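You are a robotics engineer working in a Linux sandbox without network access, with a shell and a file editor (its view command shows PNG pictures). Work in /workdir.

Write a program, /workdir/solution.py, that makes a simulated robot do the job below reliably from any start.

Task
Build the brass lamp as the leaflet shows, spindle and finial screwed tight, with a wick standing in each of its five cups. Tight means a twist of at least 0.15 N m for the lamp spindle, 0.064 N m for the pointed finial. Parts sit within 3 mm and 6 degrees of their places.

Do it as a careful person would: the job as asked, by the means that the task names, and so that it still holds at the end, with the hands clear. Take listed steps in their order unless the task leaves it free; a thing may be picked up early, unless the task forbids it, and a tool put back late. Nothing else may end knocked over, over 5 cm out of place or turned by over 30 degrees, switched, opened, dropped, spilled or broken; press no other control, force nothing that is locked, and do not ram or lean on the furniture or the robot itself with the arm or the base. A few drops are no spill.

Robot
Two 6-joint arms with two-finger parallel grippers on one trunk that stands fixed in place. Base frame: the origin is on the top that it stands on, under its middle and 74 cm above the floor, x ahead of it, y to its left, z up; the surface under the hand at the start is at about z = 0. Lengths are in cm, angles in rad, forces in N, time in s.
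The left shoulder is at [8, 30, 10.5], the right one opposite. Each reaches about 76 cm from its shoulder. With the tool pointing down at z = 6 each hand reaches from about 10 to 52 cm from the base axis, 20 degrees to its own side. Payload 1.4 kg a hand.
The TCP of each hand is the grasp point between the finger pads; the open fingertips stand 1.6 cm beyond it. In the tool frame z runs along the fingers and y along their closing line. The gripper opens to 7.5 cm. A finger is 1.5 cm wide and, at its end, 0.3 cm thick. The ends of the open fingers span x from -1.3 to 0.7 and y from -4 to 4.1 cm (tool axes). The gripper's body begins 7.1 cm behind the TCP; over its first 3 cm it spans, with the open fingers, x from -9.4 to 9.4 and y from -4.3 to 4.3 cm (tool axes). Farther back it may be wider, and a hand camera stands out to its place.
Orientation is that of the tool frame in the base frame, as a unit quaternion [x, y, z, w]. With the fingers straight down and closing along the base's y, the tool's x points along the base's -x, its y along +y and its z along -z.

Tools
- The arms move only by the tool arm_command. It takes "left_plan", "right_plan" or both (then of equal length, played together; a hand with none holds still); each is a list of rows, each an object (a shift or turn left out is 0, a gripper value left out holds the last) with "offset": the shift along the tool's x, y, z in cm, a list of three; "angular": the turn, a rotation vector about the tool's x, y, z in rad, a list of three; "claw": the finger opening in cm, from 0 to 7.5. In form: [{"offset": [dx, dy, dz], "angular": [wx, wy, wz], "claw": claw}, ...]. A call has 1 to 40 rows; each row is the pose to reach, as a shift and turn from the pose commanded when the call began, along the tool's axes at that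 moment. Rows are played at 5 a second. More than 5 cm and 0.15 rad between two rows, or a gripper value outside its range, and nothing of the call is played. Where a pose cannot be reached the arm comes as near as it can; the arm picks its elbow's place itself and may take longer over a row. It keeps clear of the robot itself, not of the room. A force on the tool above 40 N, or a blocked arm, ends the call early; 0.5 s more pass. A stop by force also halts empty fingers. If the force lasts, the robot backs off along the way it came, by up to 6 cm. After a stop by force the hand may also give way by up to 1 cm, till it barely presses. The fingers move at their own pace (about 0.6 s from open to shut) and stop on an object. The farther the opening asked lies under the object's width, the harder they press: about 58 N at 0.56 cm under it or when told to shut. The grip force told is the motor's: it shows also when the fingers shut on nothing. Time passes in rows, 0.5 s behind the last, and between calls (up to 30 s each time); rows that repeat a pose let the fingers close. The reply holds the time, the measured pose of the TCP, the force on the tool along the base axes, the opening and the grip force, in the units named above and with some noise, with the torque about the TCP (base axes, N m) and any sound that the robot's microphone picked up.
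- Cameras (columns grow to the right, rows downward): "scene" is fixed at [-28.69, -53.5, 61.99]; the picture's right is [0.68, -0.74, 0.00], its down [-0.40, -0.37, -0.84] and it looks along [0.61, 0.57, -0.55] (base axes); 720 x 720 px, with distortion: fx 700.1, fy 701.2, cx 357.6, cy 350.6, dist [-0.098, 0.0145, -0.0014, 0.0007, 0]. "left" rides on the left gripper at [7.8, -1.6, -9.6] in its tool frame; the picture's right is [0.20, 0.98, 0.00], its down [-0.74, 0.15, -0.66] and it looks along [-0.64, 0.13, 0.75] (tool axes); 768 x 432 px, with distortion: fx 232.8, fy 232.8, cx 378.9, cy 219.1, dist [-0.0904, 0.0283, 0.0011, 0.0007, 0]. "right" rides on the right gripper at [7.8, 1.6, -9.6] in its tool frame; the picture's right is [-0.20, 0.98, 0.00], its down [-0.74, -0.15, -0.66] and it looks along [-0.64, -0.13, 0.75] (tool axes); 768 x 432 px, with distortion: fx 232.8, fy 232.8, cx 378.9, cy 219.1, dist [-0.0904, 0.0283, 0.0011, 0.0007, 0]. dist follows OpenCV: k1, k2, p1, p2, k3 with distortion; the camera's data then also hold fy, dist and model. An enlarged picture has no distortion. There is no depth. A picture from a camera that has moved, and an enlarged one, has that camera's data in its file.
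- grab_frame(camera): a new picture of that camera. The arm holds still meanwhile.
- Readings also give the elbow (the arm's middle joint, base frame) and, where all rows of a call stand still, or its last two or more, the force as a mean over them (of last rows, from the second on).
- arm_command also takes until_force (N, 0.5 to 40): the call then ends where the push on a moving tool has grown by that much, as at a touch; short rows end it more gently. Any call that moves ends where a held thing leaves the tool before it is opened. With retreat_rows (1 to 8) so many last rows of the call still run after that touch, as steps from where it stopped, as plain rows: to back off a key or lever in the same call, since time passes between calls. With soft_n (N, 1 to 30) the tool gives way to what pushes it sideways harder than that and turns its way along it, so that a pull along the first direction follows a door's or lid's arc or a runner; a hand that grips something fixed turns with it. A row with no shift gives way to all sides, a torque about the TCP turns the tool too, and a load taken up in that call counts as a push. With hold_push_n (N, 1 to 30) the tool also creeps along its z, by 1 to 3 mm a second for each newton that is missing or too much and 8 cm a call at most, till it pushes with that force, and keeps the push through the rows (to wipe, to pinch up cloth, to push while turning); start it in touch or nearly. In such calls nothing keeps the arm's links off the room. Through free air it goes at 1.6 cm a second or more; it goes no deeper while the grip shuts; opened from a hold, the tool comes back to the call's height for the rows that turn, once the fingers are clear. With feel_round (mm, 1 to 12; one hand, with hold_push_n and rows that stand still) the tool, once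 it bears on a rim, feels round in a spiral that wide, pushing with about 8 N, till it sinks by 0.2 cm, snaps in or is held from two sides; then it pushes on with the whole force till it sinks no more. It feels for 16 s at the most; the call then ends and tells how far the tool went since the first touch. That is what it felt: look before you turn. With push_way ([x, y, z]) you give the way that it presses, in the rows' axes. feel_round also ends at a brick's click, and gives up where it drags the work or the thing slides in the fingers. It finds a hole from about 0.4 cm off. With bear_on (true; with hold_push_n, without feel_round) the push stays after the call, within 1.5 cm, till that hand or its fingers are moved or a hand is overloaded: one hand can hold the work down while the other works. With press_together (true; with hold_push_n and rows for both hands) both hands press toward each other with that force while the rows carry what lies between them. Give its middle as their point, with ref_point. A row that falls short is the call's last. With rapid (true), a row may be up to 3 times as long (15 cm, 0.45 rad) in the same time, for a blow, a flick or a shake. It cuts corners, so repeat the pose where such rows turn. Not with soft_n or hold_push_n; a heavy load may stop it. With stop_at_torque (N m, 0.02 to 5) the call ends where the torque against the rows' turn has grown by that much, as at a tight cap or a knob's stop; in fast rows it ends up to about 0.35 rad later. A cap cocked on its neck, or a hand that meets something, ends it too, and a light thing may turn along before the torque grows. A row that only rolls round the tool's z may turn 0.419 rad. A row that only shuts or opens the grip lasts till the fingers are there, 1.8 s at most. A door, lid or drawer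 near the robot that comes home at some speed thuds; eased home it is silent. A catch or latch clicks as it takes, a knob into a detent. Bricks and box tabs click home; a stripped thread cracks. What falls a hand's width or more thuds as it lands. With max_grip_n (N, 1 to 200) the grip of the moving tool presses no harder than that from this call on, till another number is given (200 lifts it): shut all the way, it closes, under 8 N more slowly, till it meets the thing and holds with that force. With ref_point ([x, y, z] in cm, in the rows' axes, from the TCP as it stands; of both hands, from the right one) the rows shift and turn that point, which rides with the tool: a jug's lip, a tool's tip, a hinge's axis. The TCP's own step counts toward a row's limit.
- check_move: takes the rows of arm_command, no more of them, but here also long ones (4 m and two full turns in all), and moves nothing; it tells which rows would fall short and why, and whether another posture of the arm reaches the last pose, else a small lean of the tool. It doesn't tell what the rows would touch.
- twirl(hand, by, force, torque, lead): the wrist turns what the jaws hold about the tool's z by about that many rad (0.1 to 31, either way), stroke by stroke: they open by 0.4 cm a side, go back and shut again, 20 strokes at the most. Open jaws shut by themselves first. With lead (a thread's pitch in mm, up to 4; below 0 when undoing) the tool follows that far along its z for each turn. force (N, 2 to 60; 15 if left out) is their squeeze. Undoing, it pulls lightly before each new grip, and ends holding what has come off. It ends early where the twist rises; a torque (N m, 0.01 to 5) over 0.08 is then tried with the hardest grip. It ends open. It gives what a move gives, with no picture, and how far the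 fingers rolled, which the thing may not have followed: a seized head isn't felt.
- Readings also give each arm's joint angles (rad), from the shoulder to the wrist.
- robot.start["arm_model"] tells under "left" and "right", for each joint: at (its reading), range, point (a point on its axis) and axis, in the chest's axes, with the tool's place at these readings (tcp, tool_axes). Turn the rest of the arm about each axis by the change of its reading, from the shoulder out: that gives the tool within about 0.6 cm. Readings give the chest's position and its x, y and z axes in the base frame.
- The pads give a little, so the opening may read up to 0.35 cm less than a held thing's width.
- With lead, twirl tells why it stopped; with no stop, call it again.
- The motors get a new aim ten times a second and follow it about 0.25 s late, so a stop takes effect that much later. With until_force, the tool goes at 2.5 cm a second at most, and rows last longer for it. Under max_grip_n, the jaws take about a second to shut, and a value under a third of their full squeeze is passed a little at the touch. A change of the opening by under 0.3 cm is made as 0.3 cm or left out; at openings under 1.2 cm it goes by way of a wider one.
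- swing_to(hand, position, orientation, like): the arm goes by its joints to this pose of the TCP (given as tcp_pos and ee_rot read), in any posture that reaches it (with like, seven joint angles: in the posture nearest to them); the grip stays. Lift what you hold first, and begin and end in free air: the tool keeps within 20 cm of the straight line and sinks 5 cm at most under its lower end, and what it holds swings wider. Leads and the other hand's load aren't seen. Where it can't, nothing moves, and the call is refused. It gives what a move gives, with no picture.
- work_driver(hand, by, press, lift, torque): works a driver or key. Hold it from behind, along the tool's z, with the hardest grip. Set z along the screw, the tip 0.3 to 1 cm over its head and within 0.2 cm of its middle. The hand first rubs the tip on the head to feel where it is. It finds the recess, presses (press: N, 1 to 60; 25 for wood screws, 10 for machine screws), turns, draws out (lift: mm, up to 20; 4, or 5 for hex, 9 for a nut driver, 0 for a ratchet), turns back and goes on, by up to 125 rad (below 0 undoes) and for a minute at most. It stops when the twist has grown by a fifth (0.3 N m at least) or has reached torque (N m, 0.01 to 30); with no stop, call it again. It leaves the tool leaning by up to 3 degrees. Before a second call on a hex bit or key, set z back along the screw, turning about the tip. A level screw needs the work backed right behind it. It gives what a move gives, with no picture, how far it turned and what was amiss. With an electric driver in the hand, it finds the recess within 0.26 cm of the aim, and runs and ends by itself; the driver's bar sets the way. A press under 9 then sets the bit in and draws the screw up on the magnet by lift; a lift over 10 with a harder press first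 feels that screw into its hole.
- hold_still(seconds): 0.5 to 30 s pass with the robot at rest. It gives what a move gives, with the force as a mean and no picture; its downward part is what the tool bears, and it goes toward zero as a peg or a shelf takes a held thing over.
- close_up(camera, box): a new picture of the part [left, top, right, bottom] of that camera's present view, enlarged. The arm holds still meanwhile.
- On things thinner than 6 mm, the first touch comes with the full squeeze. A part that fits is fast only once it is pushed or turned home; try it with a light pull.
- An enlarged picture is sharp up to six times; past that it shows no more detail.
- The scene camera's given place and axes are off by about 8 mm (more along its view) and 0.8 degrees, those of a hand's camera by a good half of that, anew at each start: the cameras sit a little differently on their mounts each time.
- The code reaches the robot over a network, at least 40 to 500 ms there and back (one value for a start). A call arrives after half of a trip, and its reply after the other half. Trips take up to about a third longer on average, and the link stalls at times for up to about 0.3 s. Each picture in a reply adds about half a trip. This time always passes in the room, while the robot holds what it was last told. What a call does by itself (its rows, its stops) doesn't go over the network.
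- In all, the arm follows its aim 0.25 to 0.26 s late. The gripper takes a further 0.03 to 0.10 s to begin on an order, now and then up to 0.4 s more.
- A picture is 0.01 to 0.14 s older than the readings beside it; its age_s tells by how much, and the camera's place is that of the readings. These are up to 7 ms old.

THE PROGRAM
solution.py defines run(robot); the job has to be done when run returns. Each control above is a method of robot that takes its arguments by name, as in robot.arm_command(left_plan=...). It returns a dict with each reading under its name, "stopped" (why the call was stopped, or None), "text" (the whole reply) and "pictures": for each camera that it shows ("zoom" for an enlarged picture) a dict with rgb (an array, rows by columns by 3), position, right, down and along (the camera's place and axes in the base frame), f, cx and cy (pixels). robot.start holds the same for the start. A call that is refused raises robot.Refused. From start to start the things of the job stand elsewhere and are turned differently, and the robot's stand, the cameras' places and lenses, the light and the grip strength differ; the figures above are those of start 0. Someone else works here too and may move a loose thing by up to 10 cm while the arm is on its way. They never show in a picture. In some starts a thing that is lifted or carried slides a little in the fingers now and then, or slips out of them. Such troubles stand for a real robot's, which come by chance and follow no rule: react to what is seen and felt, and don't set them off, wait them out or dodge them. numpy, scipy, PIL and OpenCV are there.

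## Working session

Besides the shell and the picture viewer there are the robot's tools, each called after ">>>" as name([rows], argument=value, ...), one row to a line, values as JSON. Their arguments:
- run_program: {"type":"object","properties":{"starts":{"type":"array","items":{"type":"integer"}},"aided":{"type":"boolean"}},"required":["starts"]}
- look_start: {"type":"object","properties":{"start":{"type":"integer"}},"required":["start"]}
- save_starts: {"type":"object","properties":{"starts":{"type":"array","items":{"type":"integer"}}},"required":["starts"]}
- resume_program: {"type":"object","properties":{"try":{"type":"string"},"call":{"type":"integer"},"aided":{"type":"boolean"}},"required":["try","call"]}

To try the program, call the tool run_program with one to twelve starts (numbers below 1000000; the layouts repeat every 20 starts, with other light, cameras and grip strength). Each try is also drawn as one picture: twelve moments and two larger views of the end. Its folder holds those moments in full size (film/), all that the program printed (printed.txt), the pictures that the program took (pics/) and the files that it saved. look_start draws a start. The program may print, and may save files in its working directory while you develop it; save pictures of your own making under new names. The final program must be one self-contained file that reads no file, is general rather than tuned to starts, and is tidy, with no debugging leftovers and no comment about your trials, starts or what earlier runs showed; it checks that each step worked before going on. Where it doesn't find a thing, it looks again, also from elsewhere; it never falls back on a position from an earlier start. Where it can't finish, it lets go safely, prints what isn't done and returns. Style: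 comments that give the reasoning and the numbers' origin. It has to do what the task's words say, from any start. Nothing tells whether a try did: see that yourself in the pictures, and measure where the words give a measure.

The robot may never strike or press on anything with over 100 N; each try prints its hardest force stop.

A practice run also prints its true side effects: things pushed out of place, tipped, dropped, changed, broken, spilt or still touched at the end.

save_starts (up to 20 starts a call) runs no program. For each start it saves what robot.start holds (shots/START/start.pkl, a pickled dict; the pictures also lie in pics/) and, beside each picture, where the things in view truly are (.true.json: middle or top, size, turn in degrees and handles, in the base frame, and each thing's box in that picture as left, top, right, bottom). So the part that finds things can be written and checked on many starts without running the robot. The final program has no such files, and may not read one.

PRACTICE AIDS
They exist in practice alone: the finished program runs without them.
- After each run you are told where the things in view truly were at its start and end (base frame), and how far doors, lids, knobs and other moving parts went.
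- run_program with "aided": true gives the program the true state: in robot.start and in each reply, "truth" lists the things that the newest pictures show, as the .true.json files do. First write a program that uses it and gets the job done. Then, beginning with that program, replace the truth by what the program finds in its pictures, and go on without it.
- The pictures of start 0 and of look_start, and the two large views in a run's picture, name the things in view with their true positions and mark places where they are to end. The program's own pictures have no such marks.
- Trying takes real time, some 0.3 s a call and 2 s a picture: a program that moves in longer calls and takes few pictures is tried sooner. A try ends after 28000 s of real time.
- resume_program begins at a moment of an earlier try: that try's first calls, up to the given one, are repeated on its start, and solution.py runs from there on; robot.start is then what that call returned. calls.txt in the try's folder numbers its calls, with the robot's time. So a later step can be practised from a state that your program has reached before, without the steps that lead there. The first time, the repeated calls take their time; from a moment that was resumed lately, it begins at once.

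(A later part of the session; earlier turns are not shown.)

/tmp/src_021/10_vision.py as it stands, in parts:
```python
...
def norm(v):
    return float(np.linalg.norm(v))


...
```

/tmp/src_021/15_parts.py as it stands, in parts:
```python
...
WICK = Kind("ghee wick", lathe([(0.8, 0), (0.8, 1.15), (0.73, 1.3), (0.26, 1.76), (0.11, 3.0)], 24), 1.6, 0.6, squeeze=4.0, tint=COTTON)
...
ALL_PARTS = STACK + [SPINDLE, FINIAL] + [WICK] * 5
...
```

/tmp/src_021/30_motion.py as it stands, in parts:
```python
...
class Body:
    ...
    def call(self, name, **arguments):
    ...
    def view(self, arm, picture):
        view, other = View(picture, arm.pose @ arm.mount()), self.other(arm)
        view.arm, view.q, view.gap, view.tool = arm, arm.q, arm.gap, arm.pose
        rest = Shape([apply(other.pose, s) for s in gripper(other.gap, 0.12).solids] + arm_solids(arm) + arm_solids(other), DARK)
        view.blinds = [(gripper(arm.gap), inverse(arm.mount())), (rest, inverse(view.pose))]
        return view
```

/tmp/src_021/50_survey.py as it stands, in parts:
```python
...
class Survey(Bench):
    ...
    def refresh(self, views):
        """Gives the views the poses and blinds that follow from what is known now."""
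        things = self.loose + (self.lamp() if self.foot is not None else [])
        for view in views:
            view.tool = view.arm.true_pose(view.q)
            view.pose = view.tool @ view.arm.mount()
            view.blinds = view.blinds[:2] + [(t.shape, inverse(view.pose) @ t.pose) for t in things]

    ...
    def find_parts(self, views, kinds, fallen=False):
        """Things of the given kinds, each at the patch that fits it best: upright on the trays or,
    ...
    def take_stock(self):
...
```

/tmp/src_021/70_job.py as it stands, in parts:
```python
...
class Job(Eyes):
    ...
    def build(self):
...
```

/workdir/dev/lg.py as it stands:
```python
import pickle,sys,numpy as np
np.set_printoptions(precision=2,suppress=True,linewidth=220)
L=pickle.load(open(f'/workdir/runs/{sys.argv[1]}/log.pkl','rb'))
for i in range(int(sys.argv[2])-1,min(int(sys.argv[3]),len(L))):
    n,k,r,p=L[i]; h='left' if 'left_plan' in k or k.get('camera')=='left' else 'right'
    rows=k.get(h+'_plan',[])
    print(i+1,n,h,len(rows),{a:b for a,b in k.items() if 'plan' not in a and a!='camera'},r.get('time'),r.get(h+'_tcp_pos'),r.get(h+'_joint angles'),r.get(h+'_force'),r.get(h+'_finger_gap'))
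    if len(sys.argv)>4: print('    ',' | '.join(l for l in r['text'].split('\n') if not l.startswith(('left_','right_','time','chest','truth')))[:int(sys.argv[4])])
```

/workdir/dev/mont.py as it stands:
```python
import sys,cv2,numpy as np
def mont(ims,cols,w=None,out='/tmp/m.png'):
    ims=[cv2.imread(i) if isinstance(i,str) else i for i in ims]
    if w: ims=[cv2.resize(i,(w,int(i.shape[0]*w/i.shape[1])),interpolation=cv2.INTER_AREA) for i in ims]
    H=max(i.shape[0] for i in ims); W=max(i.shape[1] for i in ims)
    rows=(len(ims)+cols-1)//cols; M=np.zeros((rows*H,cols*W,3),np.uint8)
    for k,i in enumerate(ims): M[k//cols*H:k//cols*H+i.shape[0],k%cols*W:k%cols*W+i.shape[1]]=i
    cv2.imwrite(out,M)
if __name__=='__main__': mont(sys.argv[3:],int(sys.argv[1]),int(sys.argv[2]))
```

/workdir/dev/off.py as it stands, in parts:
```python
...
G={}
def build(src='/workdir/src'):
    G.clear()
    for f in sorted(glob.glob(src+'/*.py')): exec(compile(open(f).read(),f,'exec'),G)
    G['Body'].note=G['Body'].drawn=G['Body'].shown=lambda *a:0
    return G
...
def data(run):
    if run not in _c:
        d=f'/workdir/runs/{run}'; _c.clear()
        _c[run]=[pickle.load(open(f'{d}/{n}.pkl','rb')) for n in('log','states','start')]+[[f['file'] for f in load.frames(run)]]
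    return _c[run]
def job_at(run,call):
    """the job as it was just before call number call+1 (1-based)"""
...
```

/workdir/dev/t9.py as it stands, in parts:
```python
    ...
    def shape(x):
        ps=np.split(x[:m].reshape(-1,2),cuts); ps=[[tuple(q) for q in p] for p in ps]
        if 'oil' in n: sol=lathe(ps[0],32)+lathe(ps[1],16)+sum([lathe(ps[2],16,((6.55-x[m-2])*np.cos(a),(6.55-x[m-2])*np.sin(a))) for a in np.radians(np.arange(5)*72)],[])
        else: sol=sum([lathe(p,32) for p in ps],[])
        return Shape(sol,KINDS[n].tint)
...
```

>>> run_program(starts=[48,51,54,56,57,58,40,47], aided=true)

```text
start 48: the program ran to its end; ended at 1679 s after 984 calls; force stops 0; side effects: none; picture: runs/021_start48/film.png
truly, at the start (base frame, cm): lamp foot middle [36.8, 7.5, 9.2], turned 173.0 degrees; drip dish middle [36.1, 39.8, 1.2], turned -102.0 degrees; bell piece middle [23.3, 27.7, 1.5], turned -102.0 degrees; vase piece middle [35.0, 24.7, 2.0], turned -102.0 degrees; fluted ball middle [25.8, 43.5, 1.4], turned -102.0 degrees; wide ring middle [24.8, 35.5, 1.0], turned -102.0 degrees; lotus piece middle [31.7, 30.8, 1.5], turned -102.0 degrees; five-cup oil dish middle [36.9, -25.7, 1.1], turned -87.0 degrees; ghee wick middle [25.3, -10.5, 1.9], turned 93.0 degrees; ghee wick middle [25.6, -15.5, 1.9], turned 93.0 degrees; ghee wick middle [25.9, -20.5, 1.9], turned 93.0 degrees; ghee wick middle [26.2, -25.5, 1.9], turned 93.0 degrees; ghee wick middle [26.5, -30.5, 1.9], turned 93.0 degrees; lamp spindle middle [39.1, -11.3, 2.6], turned 93.0 degrees; pointed finial middle [32.6, -11.6, 2.4], turned 93.0 degrees; red tray middle [30.8, 34.3, 0.6], turned -102.0 degrees
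truly, at the end (base frame, cm): lamp foot middle [36.8, 7.4, 9.2], turned 173.0 degrees; drip dish middle [36.7, 7.4, 4.0], turned -135.0 degrees; bell piece middle [36.8, 7.4, 5.9], turned -73.0 degrees; vase piece middle [36.8, 7.4, 8.6], turned -132.0 degrees; fluted ball middle [36.8, 7.4, 11.2], turned 156.0 degrees; wide ring middle [36.8, 7.5, 12.8], turned -112.0 degrees; lotus piece middle [36.8, 7.5, 14.5], turned -145.0 degrees; five-cup oil dish middle [37.1, 7.8, 16.3], turned -48.0 degrees; ghee wick middle [40.6, 10.9, 17.8], turned 130.0 degrees; ghee wick middle [34.6, 12.3, 17.8], turned 151.0 degrees; ghee wick middle [41.2, 4.7, 17.8], turned 160.0 degrees; ghee wick middle [31.6, 6.7, 17.8], turned 173.0 degrees; ghee wick middle [35.7, 2.2, 17.8], turned 180.0 degrees; lamp spindle middle [36.8, 7.4, 19.1], turned 61.0 degrees; pointed finial middle [36.8, 7.4, 22.4], turned 137.0 degrees; red tray middle [30.8, 34.3, 0.6], turned -102.0 degrees
391 569s BLOCKED five-cup oil dish
444 637s BLOCKED lamp spindle
978 1666s DONE
calls 984 sim 1679 real 3237 cpu 139

start 51: the program ran to its end; ended at 1531 s after 918 calls; force stops 0; side effects: none; picture: runs/021_start51/film.png
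truly, at the start (base frame, cm): lamp foot middle [26.5, 7.3, 9.2], turned 1.0 degrees; drip dish middle [34.9, 38.3, 1.2], turned -94.0 degrees; bell piece middle [24.0, 24.5, 1.5], turned -94.0 degrees; vase piece middle [35.9, 23.2, 2.0], turned -94.0 degrees; fluted ball middle [24.3, 40.5, 1.4], turned -94.0 degrees; wide ring middle [24.3, 32.5, 1.0], turned -94.0 degrees; lotus piece middle [31.8, 28.8, 1.5], turned -94.0 degrees; five-cup oil dish middle [34.0, -25.2, 1.1], turned -99.0 degrees; ghee wick middle [26.0, -7.9, 1.9], turned 81.0 degrees; ghee wick middle [25.2, -12.8, 1.9], turned 81.0 degrees; ghee wick middle [24.3, -17.7, 1.9], turned 81.0 degrees; ghee wick middle [23.5, -22.7, 1.9], turned 81.0 degrees; ghee wick middle [22.7, -27.6, 1.9], turned 81.0 degrees; lamp spindle middle [39.2, -11.6, 2.6], turned 81.0 degrees; pointed finial middle [32.8, -10.5, 2.4], turned 81.0 degrees; red tray middle [30.5, 32.1, 0.6], turned -94.0 degrees
truly, at the end (base frame, cm): lamp foot middle [26.5, 7.3, 9.2], turned 0.0 degrees; drip dish middle [26.4, 7.2, 4.0], turned -137.0 degrees; bell piece middle [26.4, 7.2, 5.9], turned 180.0 degrees; vase piece middle [26.5, 7.3, 8.6], turned -132.0 degrees; fluted ball middle [26.5, 7.3, 11.2], turned 145.0 degrees; wide ring middle [26.5, 7.3, 12.8], turned -95.0 degrees; lotus piece middle [26.5, 7.3, 14.5], turned -144.0 degrees; five-cup oil dish middle [26.8, 7.7, 16.3], turned -47.0 degrees; ghee wick middle [30.1, 10.9, 17.8], turned 94.0 degrees; ghee wick middle [24.2, 12.1, 17.8], turned 103.0 degrees; ghee wick middle [30.9, 4.7, 17.8], turned 91.0 degrees; ghee wick middle [21.2, 6.6, 17.8], turned 174.0 degrees; ghee wick middle [25.4, 2.1, 17.8], turned -167.0 degrees; lamp spindle middle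 [26.5, 7.3, 19.1], turned 99.0 degrees; pointed finial middle [26.5, 7.3, 22.4], turned 110.0 degrees; red tray middle [30.5, 32.1, 0.6], turned -94.0 degrees
755 1345s BLOCKED ghee wick
782 1371s TROUBLE the ghee wick is not where it should be
798 1389s FOUND ghee wick [ 30.95 -17.18   2.  ] 2.12
912 1518s DONE
calls 918 sim 1531 real 3088 cpu 135

start 54: the program ran to its end; ended at 1933 s after 1091 calls; force stops 0; side effects: none; picture: runs/021_start54/film.png
truly, at the start (base frame, cm): lamp foot middle [30.3, 12.0, 9.2], turned 146.0 degrees; drip dish middle [29.4, 41.9, 1.2], turned -91.0 degrees; bell piece middle [19.3, 27.6, 1.5], turned -91.0 degrees; vase piece middle [31.2, 26.9, 2.0], turned -91.0 degrees; wide ring middle [19.2, 35.6, 1.0], turned -91.0 degrees; lotus piece middle [26.8, 32.3, 1.5], turned -91.0 degrees; five-cup oil dish middle [30.3, -19.2, 1.1], turned -91.0 degrees; ghee wick middle [20.0, -3.1, 1.9], turned 89.0 degrees; ghee wick middle [19.9, -8.1, 1.9], turned 89.0 degrees; ghee wick middle [19.8, -13.1, 1.9], turned 89.0 degrees; ghee wick middle [19.7, -18.1, 1.9], turned 89.0 degrees; ghee wick middle [19.5, -23.1, 1.9], turned 89.0 degrees; lamp spindle middle [33.7, -5.0, 2.6], turned 89.0 degrees; pointed finial middle [27.2, -4.8, 2.4], turned 89.0 degrees; red tray middle [25.4, 35.5, 0.6], turned -91.0 degrees; red tray middle [27.0, -13.3, 0.6], turned -91.0 degrees
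truly, at the end (base frame, cm): lamp foot middle [30.3, 12.1, 9.2], turned 146.0 degrees; drip dish middle [30.3, 12.1, 4.0], turned -158.0 degrees; bell piece middle [30.3, 12.1, 5.9], turned -82.0 degrees; vase piece middle [30.3, 12.0, 8.6], turned -120.0 degrees; fluted ball middle [30.3, 12.0, 11.2], turned -133.0 degrees; wide ring middle [30.3, 12.1, 12.8], turned 168.0 degrees; lotus piece middle [30.3, 12.0, 14.5], turned -174.0 degrees; five-cup oil dish middle [30.5, 12.6, 16.3], turned -20.0 degrees; ghee wick middle [32.0, 17.0, 17.8], turned 130.0 degrees; ghee wick middle [35.4, 11.8, 17.8], turned 141.0 degrees; ghee wick middle [26.2, 15.3, 17.8], turned 150.0 degrees; ghee wick middle [31.6, 7.0, 17.8], turned 149.0 degrees; ghee wick middle [25.9, 9.1, 17.8], turned -163.0 degrees; lamp spindle middle [30.3, 12.1, 19.1], turned 53.0 degrees; pointed finial middle [30.3, 12.1, 22.4], turned 144.0 degrees; red tray middle [25.3, 35.5, 0.6], turned -91.0 degrees
166 279s REARRANGE bell piece [17.98 27.65  1.5 ] 0.00
186 305s DOWN bell piece [26.04 40.96  3.98] -22.00 0.53
206 336s FOUND bell piece [25.82 40.8   1.62] 1.01
320 521s REARRANGE wide ring [17.91 35.75  1.  ] 0.00
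340 547s DOWN wide ring [22.95 41.08  2.35] -18.00 0.12
360 576s FOUND wide ring [22.89 40.99  1.07] 0.54
467 734s BLOCKED five-cup oil dish
480 753s BLOCKED five-cup oil dish
914 1713s BLOCKED ghee wick
927 1727s BLOCKED ghee wick
940 1740s BLOCKED ghee wick
1028 1852s BLOCKED ghee wick
1085 1915s DONE
calls 1091 sim 1933 real 3690 cpu 177

start 56: the program ran to its end; ended at 1470 s after 894 calls; force stops 0; side effects: none; picture: runs/021_start56/film.png
truly, at the start (base frame, cm): lamp foot middle [28.3, 1.5, 9.2], turned -80.0 degrees; drip dish middle [36.4, 35.9, 1.2], turned -96.0 degrees; bell piece middle [24.9, 22.5, 1.5], turned -96.0 degrees; vase piece middle [36.8, 20.8, 2.0], turned -96.0 degrees; fluted ball middle [25.8, 38.5, 1.4], turned -96.0 degrees; wide ring middle [25.6, 30.5, 1.0], turned -96.0 degrees; lotus piece middle [32.9, 26.6, 1.5], turned -96.0 degrees; five-cup oil dish middle [33.1, -30.7, 1.1], turned -103.0 degrees; ghee wick middle [26.2, -13.0, 1.9], turned 77.0 degrees; ghee wick middle [25.1, -17.8, 1.9], turned 77.0 degrees; ghee wick middle [24.0, -22.7, 1.9], turned 77.0 degrees; ghee wick middle [22.9, -27.6, 1.9], turned 77.0 degrees; ghee wick middle [21.8, -32.5, 1.9], turned 77.0 degrees; lamp spindle middle [39.2, -17.4, 2.6], turned 77.0 degrees; pointed finial middle [32.9, -16.0, 2.4], turned 77.0 degrees; red tray middle [31.7, 29.9, 0.6], turned -96.0 degrees
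truly, at the end (base frame, cm): lamp foot middle [28.3, 1.5, 9.2], turned -80.0 degrees; drip dish middle [28.2, 1.5, 4.0], turned -148.0 degrees; bell piece middle [28.3, 1.5, 5.9], turned -77.0 degrees; vase piece middle [28.3, 1.6, 8.6], turned -127.0 degrees; fluted ball middle [28.3, 1.5, 11.2], turned 174.0 degrees; wide ring middle [28.3, 1.5, 12.8], turned -102.0 degrees; lotus piece middle [28.2, 1.5, 14.5], turned -140.0 degrees; five-cup oil dish middle [28.7, 1.9, 16.3], turned -49.0 degrees; ghee wick middle [32.1, 5.1, 17.8], turned 88.0 degrees; ghee wick middle [26.3, 6.4, 17.8], turned 105.0 degrees; ghee wick middle [32.6, -1.2, 17.8], turned 151.0 degrees; ghee wick middle [23.2, 1.2, 17.8], turned 179.0 degrees; ghee wick middle [27.1, -3.6, 17.8], turned -159.0 degrees; lamp spindle middle [28.3, 1.5, 19.1], turned 100.0 degrees; pointed finial middle [28.3, 1.5, 22.4], turned 135.0 degrees; red tray middle [31.7, 29.9, 0.6], turned -96.0 degrees
888 1458s DONE
calls 894 sim 1470 real 3143 cpu 126

start 57: the program ran to its end; ended at 1667 s after 931 calls; force stops 0; side effects: none; picture: runs/021_start57/film.png
truly, at the start (base frame, cm): lamp foot middle [31.6, 1.6, 9.2], turned 45.0 degrees; drip dish middle [36.7, 35.7, 1.2], turned -87.0 degrees; bell piece middle [27.4, 20.7, 1.5], turned -87.0 degrees; vase piece middle [39.4, 20.8, 2.0], turned -87.0 degrees; fluted ball middle [25.8, 36.7, 1.4], turned -87.0 degrees; wide ring middle [26.8, 28.7, 1.0], turned -87.0 degrees; lotus piece middle [34.7, 25.9, 1.5], turned -87.0 degrees; five-cup oil dish middle [35.6, -30.0, 1.1], turned -82.0 degrees; ghee wick middle [22.9, -15.8, 1.9], turned 98.0 degrees; ghee wick middle [23.6, -20.7, 1.9], turned 98.0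 degrees; ghee wick middle [24.2, -25.7, 1.9], turned 98.0 degrees; ghee wick middle [24.9, -30.6, 1.9], turned 98.0 degrees; ghee wick middle [25.6, -35.6, 1.9], turned 98.0 degrees; lamp spindle middle [36.6, -15.4, 2.6], turned 98.0 degrees; pointed finial middle [30.2, -16.3, 2.4], turned 98.0 degrees; red tray middle [33.0, 29.0, 0.6], turned -87.0 degrees
truly, at the end (base frame, cm): lamp foot middle [31.5, 1.6, 9.2], turned 45.0 degrees; drip dish middle [31.5, 1.6, 4.0], turned -145.0 degrees; bell piece middle [31.6, 1.6, 5.9], turned -63.0 degrees; vase piece middle [31.6, 1.6, 8.6], turned -122.0 degrees; fluted ball middle [31.6, 1.6, 11.2], turned -120.0 degrees; wide ring middle [31.5, 1.6, 12.8], turned -131.0 degrees; lotus piece middle [31.6, 1.6, 14.5], turned -122.0 degrees; five-cup oil dish middle [31.8, 2.1, 16.3], turned -34.0 degrees; ghee wick middle [34.3, 6.0, 17.8], turned 129.0 degrees; ghee wick middle [36.5, 0.1, 17.8], turned 160.0 degrees; ghee wick middle [28.3, 5.6, 17.8], turned -170.0 degrees; ghee wick middle [31.8, -3.6, 17.8], turned -179.0 degrees; ghee wick middle [26.7, -0.3, 17.8], turned -156.0 degrees; lamp spindle middle [31.5, 1.6, 19.1], turned 98.0 degrees; pointed finial middle [31.5, 1.6, 22.4], turned 135.0 degrees; red tray middle [33.0, 29.0, 0.6], turned -87.0 degrees
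273 424s BLOCKED fluted ball
299 460s TROUBLE the lotus piece is not where it should be
315 483s FOUND lotus piece [31.02 21.84  1.5 ] 0.60
925 1656s DONE
calls 931 sim 1666 real 3358 cpu 141

start 58: the program ran to its end; ended at 1618 s after 918 calls; force stops 0; side effects: none; picture: runs/021_start58/film.png
truly, at the start (base frame, cm): lamp foot middle [23.7, 12.1, 9.2], turned 88.0 degrees; drip dish middle [35.8, 43.0, 1.2], turned -93.0 degrees; bell piece middle [25.0, 29.1, 1.5], turned -93.0 degrees; vase piece middle [36.9, 27.9, 2.0], turned -93.0 degrees; fluted ball middle [25.1, 45.1, 1.4], turned -93.0 degrees; wide ring middle [25.3, 37.1, 1.0], turned -93.0 degrees; lotus piece middle [32.8, 33.5, 1.5], turned -93.0 degrees; five-cup oil dish middle [34.3, -19.2, 1.1], turned -95.0 degrees; ghee wick middle [24.9, -2.6, 1.9], turned 85.0 degrees; ghee wick middle [24.5, -7.6, 1.9], turned 85.0 degrees; ghee wick middle [24.1, -12.6, 1.9], turned 85.0 degrees; ghee wick middle [23.7, -17.6, 1.9], turned 85.0 degrees; ghee wick middle [23.3, -22.6, 1.9], turned 85.0 degrees; lamp spindle middle [38.4, -5.2, 2.6], turned 85.0 degrees; pointed finial middle [31.9, -4.7, 2.4], turned 85.0 degrees; red tray middle [31.4, 36.7, 0.6], turned -93.0 degrees
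truly, at the end (base frame, cm): lamp foot middle [23.6, 12.2, 9.2], turned 88.0 degrees; drip dish middle [23.6, 12.1, 4.0], turned -138.0 degrees; bell piece middle [23.7, 12.2, 5.9], turned -80.0 degrees; vase piece middle [23.7, 12.2, 8.6], turned -136.0 degrees; fluted ball middle [23.7, 12.1, 11.2], turned -178.0 degrees; wide ring middle [23.7, 12.2, 12.8], turned 165.0 degrees; lotus piece middle [23.7, 12.2, 14.5], turned -148.0 degrees; five-cup oil dish middle [24.0, 12.6, 16.3], turned -40.0 degrees; ghee wick middle [26.8, 16.3, 17.8], turned 88.0 degrees; ghee wick middle [20.8, 16.6, 17.8], turned 115.0 degrees; ghee wick middle [28.4, 10.1, 17.8], turned 79.0 degrees; ghee wick middle [18.4, 10.9, 17.8], turned 134.0 degrees; ghee wick middle [23.3, 6.9, 17.8], turned 179.0 degrees; lamp spindle middle [23.6, 12.2, 19.1], turned 102.0 degrees; pointed finial middle [23.6, 12.2, 22.4], turned 151.0 degrees; red tray middle [31.4, 36.7, 0.6], turned -93.0 degrees
912 1605s DONE
calls 918 sim 1618 real 3223 cpu 140

start 40: the program ran to its end; ended at 1574 s after 893 calls; force stops 0; side effects: none; picture: runs/021_start40/film.png
truly, at the start (base frame, cm): lamp foot middle [27.5, 1.4, 9.2], turned 82.0 degrees; drip dish middle [36.7, 34.6, 1.2], turned -95.0 degrees; bell piece middle [25.4, 21.2, 1.5], turned -95.0 degrees; vase piece middle [37.3, 19.6, 2.0], turned -95.0 degrees; fluted ball middle [26.1, 37.2, 1.4], turned -95.0 degrees; wide ring middle [25.9, 29.2, 1.0], turned -95.0 degrees; lotus piece middle [33.3, 25.3, 1.5], turned -95.0 degrees; five-cup oil dish middle [34.9, -27.2, 1.1], turned -85.0 degrees; ghee wick middle [22.9, -12.3, 1.9], turned 95.0 degrees; ghee wick middle [23.4, -17.3, 1.9], turned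 95.0 degrees; ghee wick middle [24.6, -32.2, 1.9], turned 95.0 degrees; lamp spindle middle [36.7, -12.7, 2.6], turned 95.0 degrees; pointed finial middle [30.2, -13.2, 2.4], turned 95.0 degrees; red tray middle [32.1, 28.6, 0.6], turned -95.0 degrees; red tray middle [30.9, -21.7, 0.6], turned -85.0 degrees; lamp leaflet middle [58.7, 7.7, 13.3], turned -92.0 degrees
truly, at the end (base frame, cm): lamp foot middle [27.4, 1.5, 9.2], turned 82.0 degrees; drip dish middle [27.3, 1.5, 4.0], turned -148.0 degrees; bell piece middle [27.4, 1.5, 5.9], turned -76.0 degrees; vase piece middle [27.4, 1.4, 8.6], turned -135.0 degrees; fluted ball middle [27.4, 1.4, 11.2], turned -136.0 degrees; wide ring middle [27.4, 1.5, 12.8], turned -102.0 degrees; lotus piece middle [27.4, 1.4, 14.5], turned -143.0 degrees; five-cup oil dish middle [27.8, 1.6, 16.3], turned -70.0 degrees; ghee wick middle [22.9, -12.3, 1.9], turned 95.0 degrees; ghee wick middle [27.1, 6.6, 17.8], turned 154.0 degrees; ghee wick middle [32.1, 3.1, 17.8], turned 162.0 degrees; ghee wick middle [22.3, 2.8, 17.8], turned -158.0 degrees; ghee wick middle [30.4, -2.8, 17.8], turned -159.0 degrees; lamp spindle middle [27.4, 1.5, 19.1], turned 133.0 degrees; pointed finial middle [27.4, 1.5, 22.4], turned 135.0 degrees; red tray middle [32.1, 28.6, 0.6], turned -95.0 degrees
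150 233s FOUND ghee wick [ 8.24 22.31  0.76] 91.06
385 564s TROUBLE the pointed finial is not where it should be
401 584s FOUND pointed finial [ 28.87 -13.21   2.38] 0.76
887 1559s TROUBLE there is no way to take the ghee wick
887 1559s TROUBLE there is no way to take the ghee wick
887 1559s TROUBLE there is no way to take the ghee wick
887 1559s TROUBLE there is no way to take the ghee wick
887 1559s TROUBLE there is no way to take the ghee wick
887 1559s TROUBLE there is no way to take the ghee wick
887 1559s TROUBLE there is no way to take the ghee wick
887 1559s TROUBLE there is no way to take the ghee wick
887 1559s TROUBLE there is no way to take the ghee wick
887 1559s TROUBLE there is no way to take the ghee wick
Stopped, because there is no way to take the ghee wick. Not in place: ghee wick.
calls 893 sim 1574 real 3049 cpu 165

start 47: the program ran to its end; ended at 1625 s after 872 calls; force stops 0; side effects: none; picture: runs/021_start47/film.png
truly, at the start (base frame, cm): lamp foot middle [25.6, -0.1, 9.2], turned 171.0 degrees; drip dish middle [36.1, 31.6, 1.2], turned -98.0 degrees; bell piece middle [24.2, 18.7, 1.5], turned -98.0 degrees; vase piece middle [36.0, 16.5, 2.0], turned -98.0 degrees; fluted ball middle [25.6, 34.6, 1.4], turned -98.0 degrees; wide ring middle [25.1, 26.6, 1.0], turned -98.0 degrees; lotus piece middle [32.3, 22.4, 1.5], turned -98.0 degrees; five-cup oil dish middle [33.6, -30.4, 1.1], turned -96.0 degrees; ghee wick middle [24.5, -13.6, 1.9], turned 84.0 degrees; ghee wick middle [23.0, -28.5, 1.9], turned 84.0 degrees; ghee wick middle [22.5, -33.5, 1.9], turned 84.0 degrees; lamp spindle middle [38.0, -16.4, 2.6], turned 84.0 degrees; pointed finial middle [31.5, -15.8, 2.4], turned 84.0 degrees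; red tray middle [31.2, 25.8, 0.6], turned -98.0 degrees; red tray middle [30.7, -24.3, 0.6], turned -96.0 degrees; lamp leaflet middle [59.8, 9.1, 13.3], turned -96.0 degrees
truly, at the end (base frame, cm): lamp foot middle [25.6, -0.1, 9.2], turned 171.0 degrees; drip dish middle [25.5, -0.1, 4.0], turned -147.0 degrees; bell piece middle [25.6, 0.0, 5.9], turned -75.0 degrees; vase piece middle [25.6, -0.1, 8.6], turned -132.0 degrees; fluted ball middle [25.6, -0.1, 11.2], turned 165.0 degrees; wide ring middle [25.6, -0.1, 12.8], turned -100.0 degrees; lotus piece middle [25.7, 0.0, 14.5], turned -141.0 degrees; five-cup oil dish middle [25.9, 0.3, 16.3], turned -27.0 degrees; ghee wick middle [27.8, 4.5, 17.8], turned 77.0 degrees; ghee wick middle [22.0, 3.6, 17.8], turned 145.0 degrees; ghee wick middle [30.7, -1.1, 17.8], turned -178.0 degrees; ghee wick middle [20.9, -2.6, 17.8], turned -157.0 degrees; ghee wick middle [26.4, -5.3, 17.8], turned -151.0 degrees; lamp spindle middle [25.6, -0.1, 19.1], turned 104.0 degrees; pointed finial middle [25.6, -0.1, 22.4], turned 127.0 degrees; red tray middle [31.2, 25.8, 0.6], turned -98.0 degrees
866 1608s DONE
calls 872 sim 1625 real 3039 cpu 123
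```

```bash
cd /workdir; awk '$1<=160' runs/021_start40/notes.txt | grep -v -E " there | near " | cut -c1-900 | head -20; ls runs/021_start40/round*
```

```text
36 39s spots [([36.1, 35.8], 4.7), ([32.8, -28.1], 4.1), ([25.4, 30.5], 2.3), ([33.5, 26.0], 2.0), ([24.7, 22.5], 1.7), ([37.1, 20.4], 1.4), ([25.8, 38.6], 1.3), ([28.8, -13.7], 0.9), ([35.4, -33.2], 0.9), ([35.9, -12.7], 0.9), ([38.8, -27.4], 0.9), ([24.0, 20.0], 0.8), ([34.2, -22.4], 0.8), ([27.9, -24.7], 0.6), ([28.3, -32.1], 0.6), ([21.5, -17.9], 0.9), ([21.2, -13.0], 0.8), ([22.0, -23.0], 0.8), ([22.4, -28.2], 0.8), ([22.8, -33.2], 0.8)] 
133 181s spots [([36.2, 35.3], 4.7), ([33.3, -28.0], 3.6), ([25.4, 29.8], 2.2), ([24.8, 21.8], 2.0), ([37.0, 20.1], 1.4), ([25.7, 37.9], 1.3), ([33.0, 26.0], 1.3), ([38.4, -27.2], 1.2), ([28.7, -24.7], 1.1), ([35.7, -32.6], 1.1), ([29.4, -13.2], 0.9), ([36.2, -12.3], 0.9), ([34.6, -22.7], 0.8), ([28.7, -31.3], 0.6), ([34.5, 27.3], 0.6), ([22.0, -12.2], 0.8), ([22.4, -22.6], 0.8), ([22.4, -17.4], 0.8), ([23.0, -32.4], 0.8), ([22.8, -27.6], 0.8)] 
133 181s search [24.13 21.27] ['ghee wick']
150 233s round bell piece 0.70
150 233s round vase piece 0.85
150 233s round wide ring 0.82
150 233s round lotus piece 0.74
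150 233s spots [([34.8, 28.2], 1.4), ([40.6, 21.5], 1.3), ([20.8, 3.6], 1.1), ([21.9, 5.8], 1.1), ([23.8, 7.0], 0.9), ([38.3, 21.1], 0.9), ([34.8, 26.0], 0.8), ([5.3, 23.1], 3.0), ([14.2, -6.6], 2.6), ([7.0, -7.8], 2.1), ([23.1, 48.0], 1.7), ([9.9, -9.9], 1.6), ([14.9, 30.7], 1.6), ([5.0, -11.2], 1.4), ([8.3, 21.8], 1.4), ([24.8, 41.0], 1.3), ([4.3, -4.9], 1.2), ([8.0, 25.0], 1.2), ([23.0, 35.7], 1.1), ([12.3, -3.0], 0.9), ([17.6, 13.6], 0.9), ([20.4, 49.7], 0.9), ([4.2, 0.4], 0.8), ([8.4, -4.0], 0.8), ([14.8, 28.0], 0.8), ([15.6, 14.0], 0.8), ([15.6, 34.0], 0.8), ([20.0, 13.1], 0.8), ([22.0, 30.0], 0.8), ([22.4, 31.6], 0.8), ([23.2, 38.0], 0.8), ([23.4, 45.2], 0.8), ([23.6, 39.6], 0.8), ([14.8, 24.8], 0.6), ([21.3, 12.7], 0.6)] [[0.   0.   0.   0.   0.   0.   0.   0.   0.   0.   0.18 0.32 0.   0.32 0.48 0.22 0.35 0.43 0.37 0.13 0.18 0.06 0.35 0.16 0.   0.03 0.12 0.21 0.41 0.42 0.34 0.37
150 233s FOUND ghee wick [ 8.24 22.31  0.76] 91.06
150 233s SURVEYED 14
150 233s watch
160 260s grasp drip dish [-2.87 46.  ]
runs/021_start40/round_0150.jpg
runs/021_start40/round_0401.jpg
```

```bash
cd /workdir; export OMP_NUM_THREADS=1; cat > dev/t23.py <<'E'
# replays the survey of a run with the present sources; keeps the views
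import sys,time; sys.path.insert(0,'/workdir/dev'); from off import *
globals().update(build())
def survey_views(run):
    log,S,start,files=data(run)
    end=next(int(l.split()[0]) for l in [l for l in open(f'/workdir/runs/{run}/notes.txt') if ' spots ' in l][1:2])
    j=job_at(run,end); views=[]
    for c in range(end):
        if log[c][0] in('grab_frame','close_up') and (c<37 or log[c][0]=='close_up' or log[c+1][0]=='close_up'):
            k=job_at(run,c)
            for a,b in((k.left,j.left),(k.right,j.right)): a.errors=b.errors
            arm=getattr(k,log[c][1]['camera']); pic=list(k.call(log[c][0])['pictures'].values())[0]
            v=k.view(arm,pic); v.arm=getattr(j,arm.side); views.append(v)
    return j,views
if __name__=='__main__':
  for run in sys.argv[1:]:
    j,V=survey_views(run); j.loose=[]; j.refresh(V)
    f=j.fit_part; sc=[]
    def g(views,kind,place,starts,give=0.0):
        r=f(views,kind,place,starts,give); sc.append((kind,place,r)); return r
    j.fit_part=g
    found=j.find_parts(V,ALL_PARTS)
    print(run[-2:],len(V),len(found),' '.join('%s %.2f'%(t.shape.name[:4],next(r[0] for k,p,r in sc if r[1] is t.pose)) for t in found),'| wicks',[(p[:2].round().tolist(),round(r[0],2)) for k,p,r in sc if k is WICK],flush=True)
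E
python3 dev/t23.py 021_start40 021_start47 021_start48 021_start51 021_start54 021_start56 021_start57 021_start58; python3 dev/mont.py 1 1300 runs/021_start40/round_0150.jpg
```

```text
40 45 14 drip 0.96 bell 0.94 vase 0.88 flut 0.90 wide 0.85 lotu 0.78 five 0.75 lamp 0.97 poin 0.76 ghee 0.83 ghee 0.81 ghee 0.81 ghee 0.81 ghee 0.72 | wicks [([22.0, -12.0], 0.72), ([22.0, -17.0], 0.81), ([23.0, -22.0], 0.81), ([23.0, -27.0], 0.81), ([23.0, -32.0], 0.83)]
47 44 14 drip 0.93 bell 0.84 vase 0.90 flut 0.91 wide 0.94 lotu 0.74 five 0.74 lamp 0.95 poin 0.88 ghee 0.92 ghee 0.89 ghee 0.86 ghee 0.84 ghee 0.81 | wicks [([22.0, -34.0], 0.86), ([23.0, -29.0], 0.84), ([23.0, -24.0], 0.89), ([24.0, -18.0], 0.92), ([24.0, -14.0], 0.81)]
48 45 14 drip 0.88 bell 0.92 vase 0.84 flut 0.94 wide 0.90 lotu 0.78 five 0.85 lamp 0.97 poin 0.97 ghee 0.95 ghee 0.91 ghee 0.87 ghee 0.78 ghee 0.74 | wicks [([25.0, -15.0], 0.74), ([25.0, -10.0], 0.78), ([25.0, -25.0], 0.91), ([25.0, -20.0], 0.87), ([26.0, -30.0], 0.95)]
51 45 14 drip 0.96 bell 0.80 vase 0.88 flut 0.91 wide 0.89 lotu 0.79 five 0.90 lamp 0.96 poin 0.99 ghee 0.90 ghee 0.90 ghee 0.86 ghee 0.85 ghee 0.83 | wicks [([22.0, -27.0], 0.85), ([22.0, -23.0], 0.9), ([23.0, -17.0], 0.86), ([24.0, -13.0], 0.9), ([25.0, -8.0], 0.83)]
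54 45 14 drip 0.75 bell 0.97 vase 0.78 flut 0.84 wide 0.84 lotu 0.73 five 0.81 lamp 0.79 poin 0.97 ghee 0.91 ghee 0.90 ghee 0.82 ghee 0.81 ghee 0.78 | wicks [([19.0, -18.0], 0.91), ([19.0, -23.0], 0.9), ([19.0, -13.0], 0.82), ([19.0, -8.0], 0.81), ([19.0, -3.0], 0.78)]
56 45 14 drip 1.00 bell 0.92 vase 0.93 flut 0.85 wide 0.85 lotu 0.81 five 0.88 lamp 0.99 poin 0.97 ghee 0.86 ghee 0.82 ghee 0.82 ghee 0.80 ghee 0.73 | wicks [([22.0, -32.0], 0.82), ([23.0, -28.0], 0.73), ([24.0, -23.0], 0.82), ([25.0, -18.0], 0.8), ([26.0, -13.0], 0.86)]
57 45 14 drip 0.84 bell 0.83 vase 0.73 flut 0.74 wide 0.87 lotu 0.95 five 0.68 lamp 0.97 poin 0.99 ghee 0.95 ghee 0.92 ghee 0.86 ghee 0.83 ghee 0.79 | wicks [([24.0, -15.0], 0.95), ([25.0, -20.0], 0.83), ([25.0, -25.0], 0.79), ([26.0, -30.0], 0.92), ([27.0, -35.0], 0.86)]
58 44 14 drip 0.94 bell 0.90 vase 0.88 flut 0.92 wide 0.95 lotu 0.83 five 0.76 lamp 0.80 poin 0.91 ghee 0.88 ghee 0.78 ghee 0.76 ghee 0.72 ghee 0.71 | wicks [([25.0, -17.0], 0.76), ([25.0, -12.0], 0.72), ([24.0, -22.0], 0.88), ([26.0, -7.0], 0.78), ([26.0, -2.0], 0.71)]
```

View /tmp/m.png

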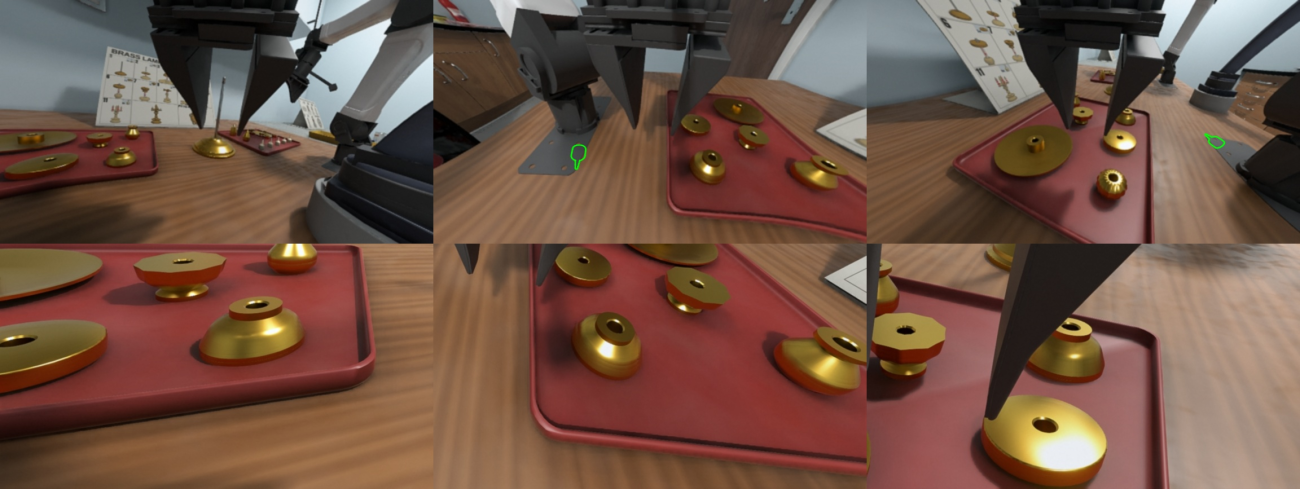

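```bash
cd /workdir; export OMP_NUM_THREADS=1; cat > dev/t24.py <<'E'
# replays a run's survey call by call
import sys,resource,time; sys.path.insert(0,'/workdir/dev'); from off import *
globals().update(build(os.environ.get('SRC','/workdir/src')))
def replayer(run):
    log,S,start,files=data(run)
    class R:
        class Refused(Exception): pass
        def __init__(s):
            s.start=start; s.i=0
            for c,p in start['pictures'].items(): p['rgb']=np.zeros((432,768,3),np.uint8)
        def __getattr__(s,name):
            def f(**k):
                n,_,r,p=log[s.i]; assert n==name,(s.i,n,name); kk=sum(len(l[3]) for l in log[:s.i]); s.i+=1; r=dict(r); r['pictures']={}
                for c,q in p.items(): r['pictures'][c]=dict(q,rgb=cv2.imread(files[kk])[:,:,::-1]); kk+=1
                return r
            return f
    return Job(R())
if __name__=='__main__':
  j=replayer(sys.argv[1]); f=j.fit_part
  def g(views,kind,place,starts,give=0.0):
    r=f(views,kind,place,starts,give)
    if kind is WICK: print(j.robot.i,place,round(r[0],2),None if r[1] is None else r[1][:3,3])
    return r
  j.fit_part=g; a=j.adjust
  def adj(v,r):
    fit=a(v,r); print('adjust',r,round(fit.share,2),len(j.loose),j.right.errors[12:18],j.foot[:2,3],j.trays[1].place); return fit
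  j.adjust=adj; j.berth=5.0
  j.take_stock(); print(resource.getrusage(0).ru_maxrss//1024)
E
python3 dev/t24.py 021_start40
```

```text
adjust (14, 10, 6, 4, 3) 0.74 0 [ 0.66 -0.73 -0.43  0.02 -0.02  0.  ] [25.28  0.11] [ 28.68 -22.95   0.  ]
36 [ 21.52 -17.92   0.4 ] 0.81 [ 21.19 -18.48   0.4 ]
36 [ 21.2 -13.    0.4] 0.77 [ 20.8  -13.46   0.4 ]
36 [ 22.  -23.    0.4] 0.76 [ 21.57 -23.51   0.4 ]
36 [ 22.4 -28.2   0.4] 0.79 [ 22.02 -28.54   0.4 ]
36 [ 22.8 -33.2   0.4] 0.81 [ 22.48 -33.58   0.4 ]
adjust (4, 3) 0.82 14 [ 0.45 -0.17 -0.79  0.03 -0.03 -0.01] [25.77  0.46] [ 28.8  -22.74   0.  ]
adjust (12, 8, 5, 4) 0.69 14 [ 0.63 -0.4  -0.62  0.01 -0.02 -0.01] [26.03  0.99] [ 29.17 -22.11   0.  ]
133 [ 22.  -12.2   0.4] 0.23 [ 21.95 -12.74   0.4 ]
133 [ 22.4 -22.6   0.4] 0.72 [ 22.   -22.72   0.4 ]
133 [ 22.4 -17.4   0.4] 0.63 [ 21.64 -17.68   0.4 ]
133 [ 23.  -32.4   0.4] 0.82 [ 22.76 -32.84   0.4 ]
133 [ 22.8 -27.6   0.4] 0.72 [ 22.38 -27.75   0.4 ]
adjust (5, 4, 3) 0.79 13 [ 0.84 -0.22 -0.62  0.01 -0.02 -0.01] [26.1   1.28] [ 29.4  -21.79   0.  ]
423
```

```bash
cd /workdir; export OMP_NUM_THREADS=1; cat > /tmp/b.py <<'E'
import sys; sys.path.insert(0,'/workdir/dev'); from t24 import *
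class Done(Exception): pass
for run in sys.argv[1:]:
    j=replayer(run); a=j.adjust; out=[]
    def adj(v,r):
        fit=a(v,r)
        if r==(12,8,5,4):
            out.append('%.2f'%fit.share)
            for rr in ((10,7,5,4),(8,5,4,3),(8,5,4,3)):
                P=np.array([t.place for t in j.loose]); fit=a(v,rr); out.append('%.2f/%.2f'%(fit.share,np.linalg.norm(P-[t.place for t in j.loose],axis=1).max()))
            raise Done
        return fit
    j.adjust=adj; j.berth=5.0
    try: j.take_stock()
    except Done: print(run,len(j.loose),*out,flush=True)
E
(python3 /tmp/b.py 021_start40 021_start47 021_start48 021_start51 > /tmp/f1.txt 2>&1 & python3 /tmp/b.py 021_start54 021_start56 021_start57 021_start58 > /tmp/f2.txt 2>&1; wait); cat /tmp/f1.txt /tmp/f2.txt; grep -h -B1 -E "BLOCKED" runs/021*/notes.txt | grep -v -E "BLOCKED|^--" | cut -c1-120; grep -h " there " runs/021*/notes.txt | awk '{print $6}' | sort -n | head -12 | tr '\n' ' '; grep -h " there " runs/021*/notes.txt | wc -l
```

```text
021_start40 14 0.69 0.79/0.99 0.81/0.37 0.81/0.53
021_start47 14 0.81 0.81/0.84 0.83/1.46 0.82/0.92
021_start48 14 0.82 0.83/2.01 0.84/1.79 0.84/0.06
021_start51 14 0.83 0.84/2.40 0.84/0.66 0.84/0.37
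021_start54 14 0.81 0.82/0.02 0.83/0.02 0.83/0.00
021_start56 14 0.82 0.83/2.43 0.84/0.15 0.84/0.34
021_start57 14 0.81 0.81/0.03 0.83/0.03 0.83/0.02
021_start58 13 0.79 0.79/0.28 0.80/0.05 0.80/0.07
391 569s spiral [ 0.07  0.26 -0.06] 0.60 [-0.5 -0.3 -0.6]
444 637s spiral [0.18 0.31 0.  ] 0.53 [ 0.6  0.7 -0.2]
755 1345s wick [ 0.04 -0.13 -0.21] 0.48
467 734s spiral [0.37 0.2  0.01] 0.38 [-1.  -1.4 -2.4]
480 753s spiral [ 0.03  0.13 -0.14] 0.65 [-0.9 -2.4 -3.8]
914 1713s wick [ 0.08  0.03 -0.3 ] 0.57
927 1727s wick [ 0.07 -0.04 -0.1 ] 0.54
940 1740s wick [-0.01 -0.05 -0.07] 0.55
1028 1852s wick [ 0.07  0.04 -0.26] 0.51
273 424s hold fluted ball [ 0.02 -0.01 -0.06  0.02  0.2  -0.01 -0.03] [0.73] [103] 3.04
no no no no no no no no no no 0.21 0.28 594
```

```bash
cd /workdir; awk '$1>=895 && $1<=960' runs/021_start54/notes.txt | grep -v -E " there | near | lamp " | cut -c1-150; python3 dev/lg.py 021_start54 909 942 | grep arm_command | cut -c1-170;  python3 dev/mont.py 1 1400 runs/021_start54/fit_0927.jpg runs/021_start54/fit_0940.jpg
```

```text
899 1696s hold ghee wick [-0.08 -0.04  0.05  0.01 -0.15 -0.01  0.01] [0.91] [88] 1.51
903 1702s hold ghee wick [-0.01 -0.    0.01  0.   -0.02 -0.   -0.  ] [0.92] [87] 1.51
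911 1710s off [-0.02 -0.03  0.73] 3.10
914 1713s wick [ 0.08  0.03 -0.3 ] 0.57
914 1713s BLOCKED ghee wick
916 1716s hold ghee wick [-0.08 -0.02  0.06  0.   -0.01  0.   -0.02] [0.89] [87] 1.51
924 1724s off [ 0.03 -0.07  0.45] 2.87
927 1727s wick [ 0.07 -0.04 -0.1 ] 0.54
927 1727s BLOCKED ghee wick
929 1729s hold ghee wick [-0.15 -0.03  0.15 -0.   -0.03  0.   -0.01] [0.87] [87] 1.51
937 1737s off [-0.01 -0.05  0.61] 2.51
940 1740s wick [-0.01 -0.05 -0.07] 0.55
940 1740s BLOCKED ghee wick
942 1743s hold ghee wick [-0.04 -0.01  0.03  0.   -0.    0.   -0.05] [0.87] [87] 1.51
950 1751s off [-0.1  -0.02  0.49] 2.61
953 1754s wick [ 0.14  0.16 -0.44] 0.54
957 1759s seated ghee wick (array([34.27, 11.9 , 16.44]), array([-0.04,  0.03,  0.13]), 1.5678091851566394)
957 1759s watch
909 arm_command right 4 {} 1709.9 [35.2, 11.77, 20.81] [0.923, 0.463, 0.0, 1.056, 0.878, 1.422, -0.134] [0.1, 0.9, 0.6] 1.51
912 arm_command right 7 {} 1713.0 [35.35, 11.94, 19.74] [0.923, 0.48, 0.0, 1.063, 0.873, 1.421, -0.134] [-1.2, -1.3, -1.3] 1.51
915 arm_command right 8 {} 1716.3 [35.42, 12.05, 21.78] [0.923, 0.517, 0.0, 0.925, 0.969, 1.421, -0.134] [-1.0, -1.4, -2.4] 1.51
917 arm_command right 4 {} 1718.3 [35.14, 11.62, 20.88] [0.922, 0.468, 0.0, 1.04, 0.899, 1.417, -0.133] [-0.6, -1.1, -0.2] 1.51
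920 arm_command right 4 {} 1720.9 [35.14, 11.72, 20.49] [0.922, 0.431, 0.0, 1.129, 0.817, 1.417, -0.127] [-0.3, -1.2, -1.8] 1.51
921 arm_command right 4 {} 1722.5 [35.14, 11.76, 20.54] [0.923, 0.431, 0.0, 1.127, 0.817, 1.419, -0.127] [-0.5, -0.9, -1.7] 1.51
922 arm_command right 4 {} 1724.0 [35.15, 11.77, 20.56] [0.923, 0.431, 0.0, 1.127, 0.817, 1.419, -0.127] [-1.1, 0.3, -1.0] 1.51
925 arm_command right 6 {} 1726.8 [35.21, 11.85, 19.94] [0.923, 0.44, 0.0, 1.134, 0.812, 1.417, -0.127] [-1.0, -1.7, -0.2] 1.51
928 arm_command right 5 {} 1729.4 [35.3, 12.0, 21.83] [0.923, 0.473, 0.0, 1.009, 0.902, 1.417, -0.127] [0.7, 0.4, 1.3] 1.51
930 arm_command right 4 {} 1731.2 [35.05, 11.49, 20.79] [0.922, 0.431, 0.0, 1.112, 0.841, 1.422, -0.127] [1.2, 2.7, 0.9] 1.51
933 arm_command right 4 {} 1733.8 [35.07, 11.73, 20.81] [0.925, 0.408, 0.0, 1.159, 0.787, 1.422, -0.127] [0.3, -0.7, -0.2] 1.51
934 arm_command right 4 {} 1735.3 [35.01, 11.88, 20.99] [0.929, 0.41, 0.0, 1.152, 0.789, 1.422, -0.127] [-1.4, -1.3, -1.7] 1.51
935 arm_command right 4 {} 1736.8 [35.02, 11.76, 20.73] [0.927, 0.41, 0.0, 1.161, 0.789, 1.422, -0.127] [0.2, 0.6, 0.3] 1.51
938 arm_command right 7 {} 1739.8 [35.01, 11.85, 19.97] [0.927, 0.421, 0.0, 1.166, 0.785, 1.422, -0.127] [-1.0, -0.5, 2.8] 1.51
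941 arm_command right 8 {} 1743.1 [35.14, 11.96, 21.88] [0.927, 0.456, 0.0, 1.035, 0.883, 1.422, -0.127] [-2.5, -0.7, -1.2] 1.51
```

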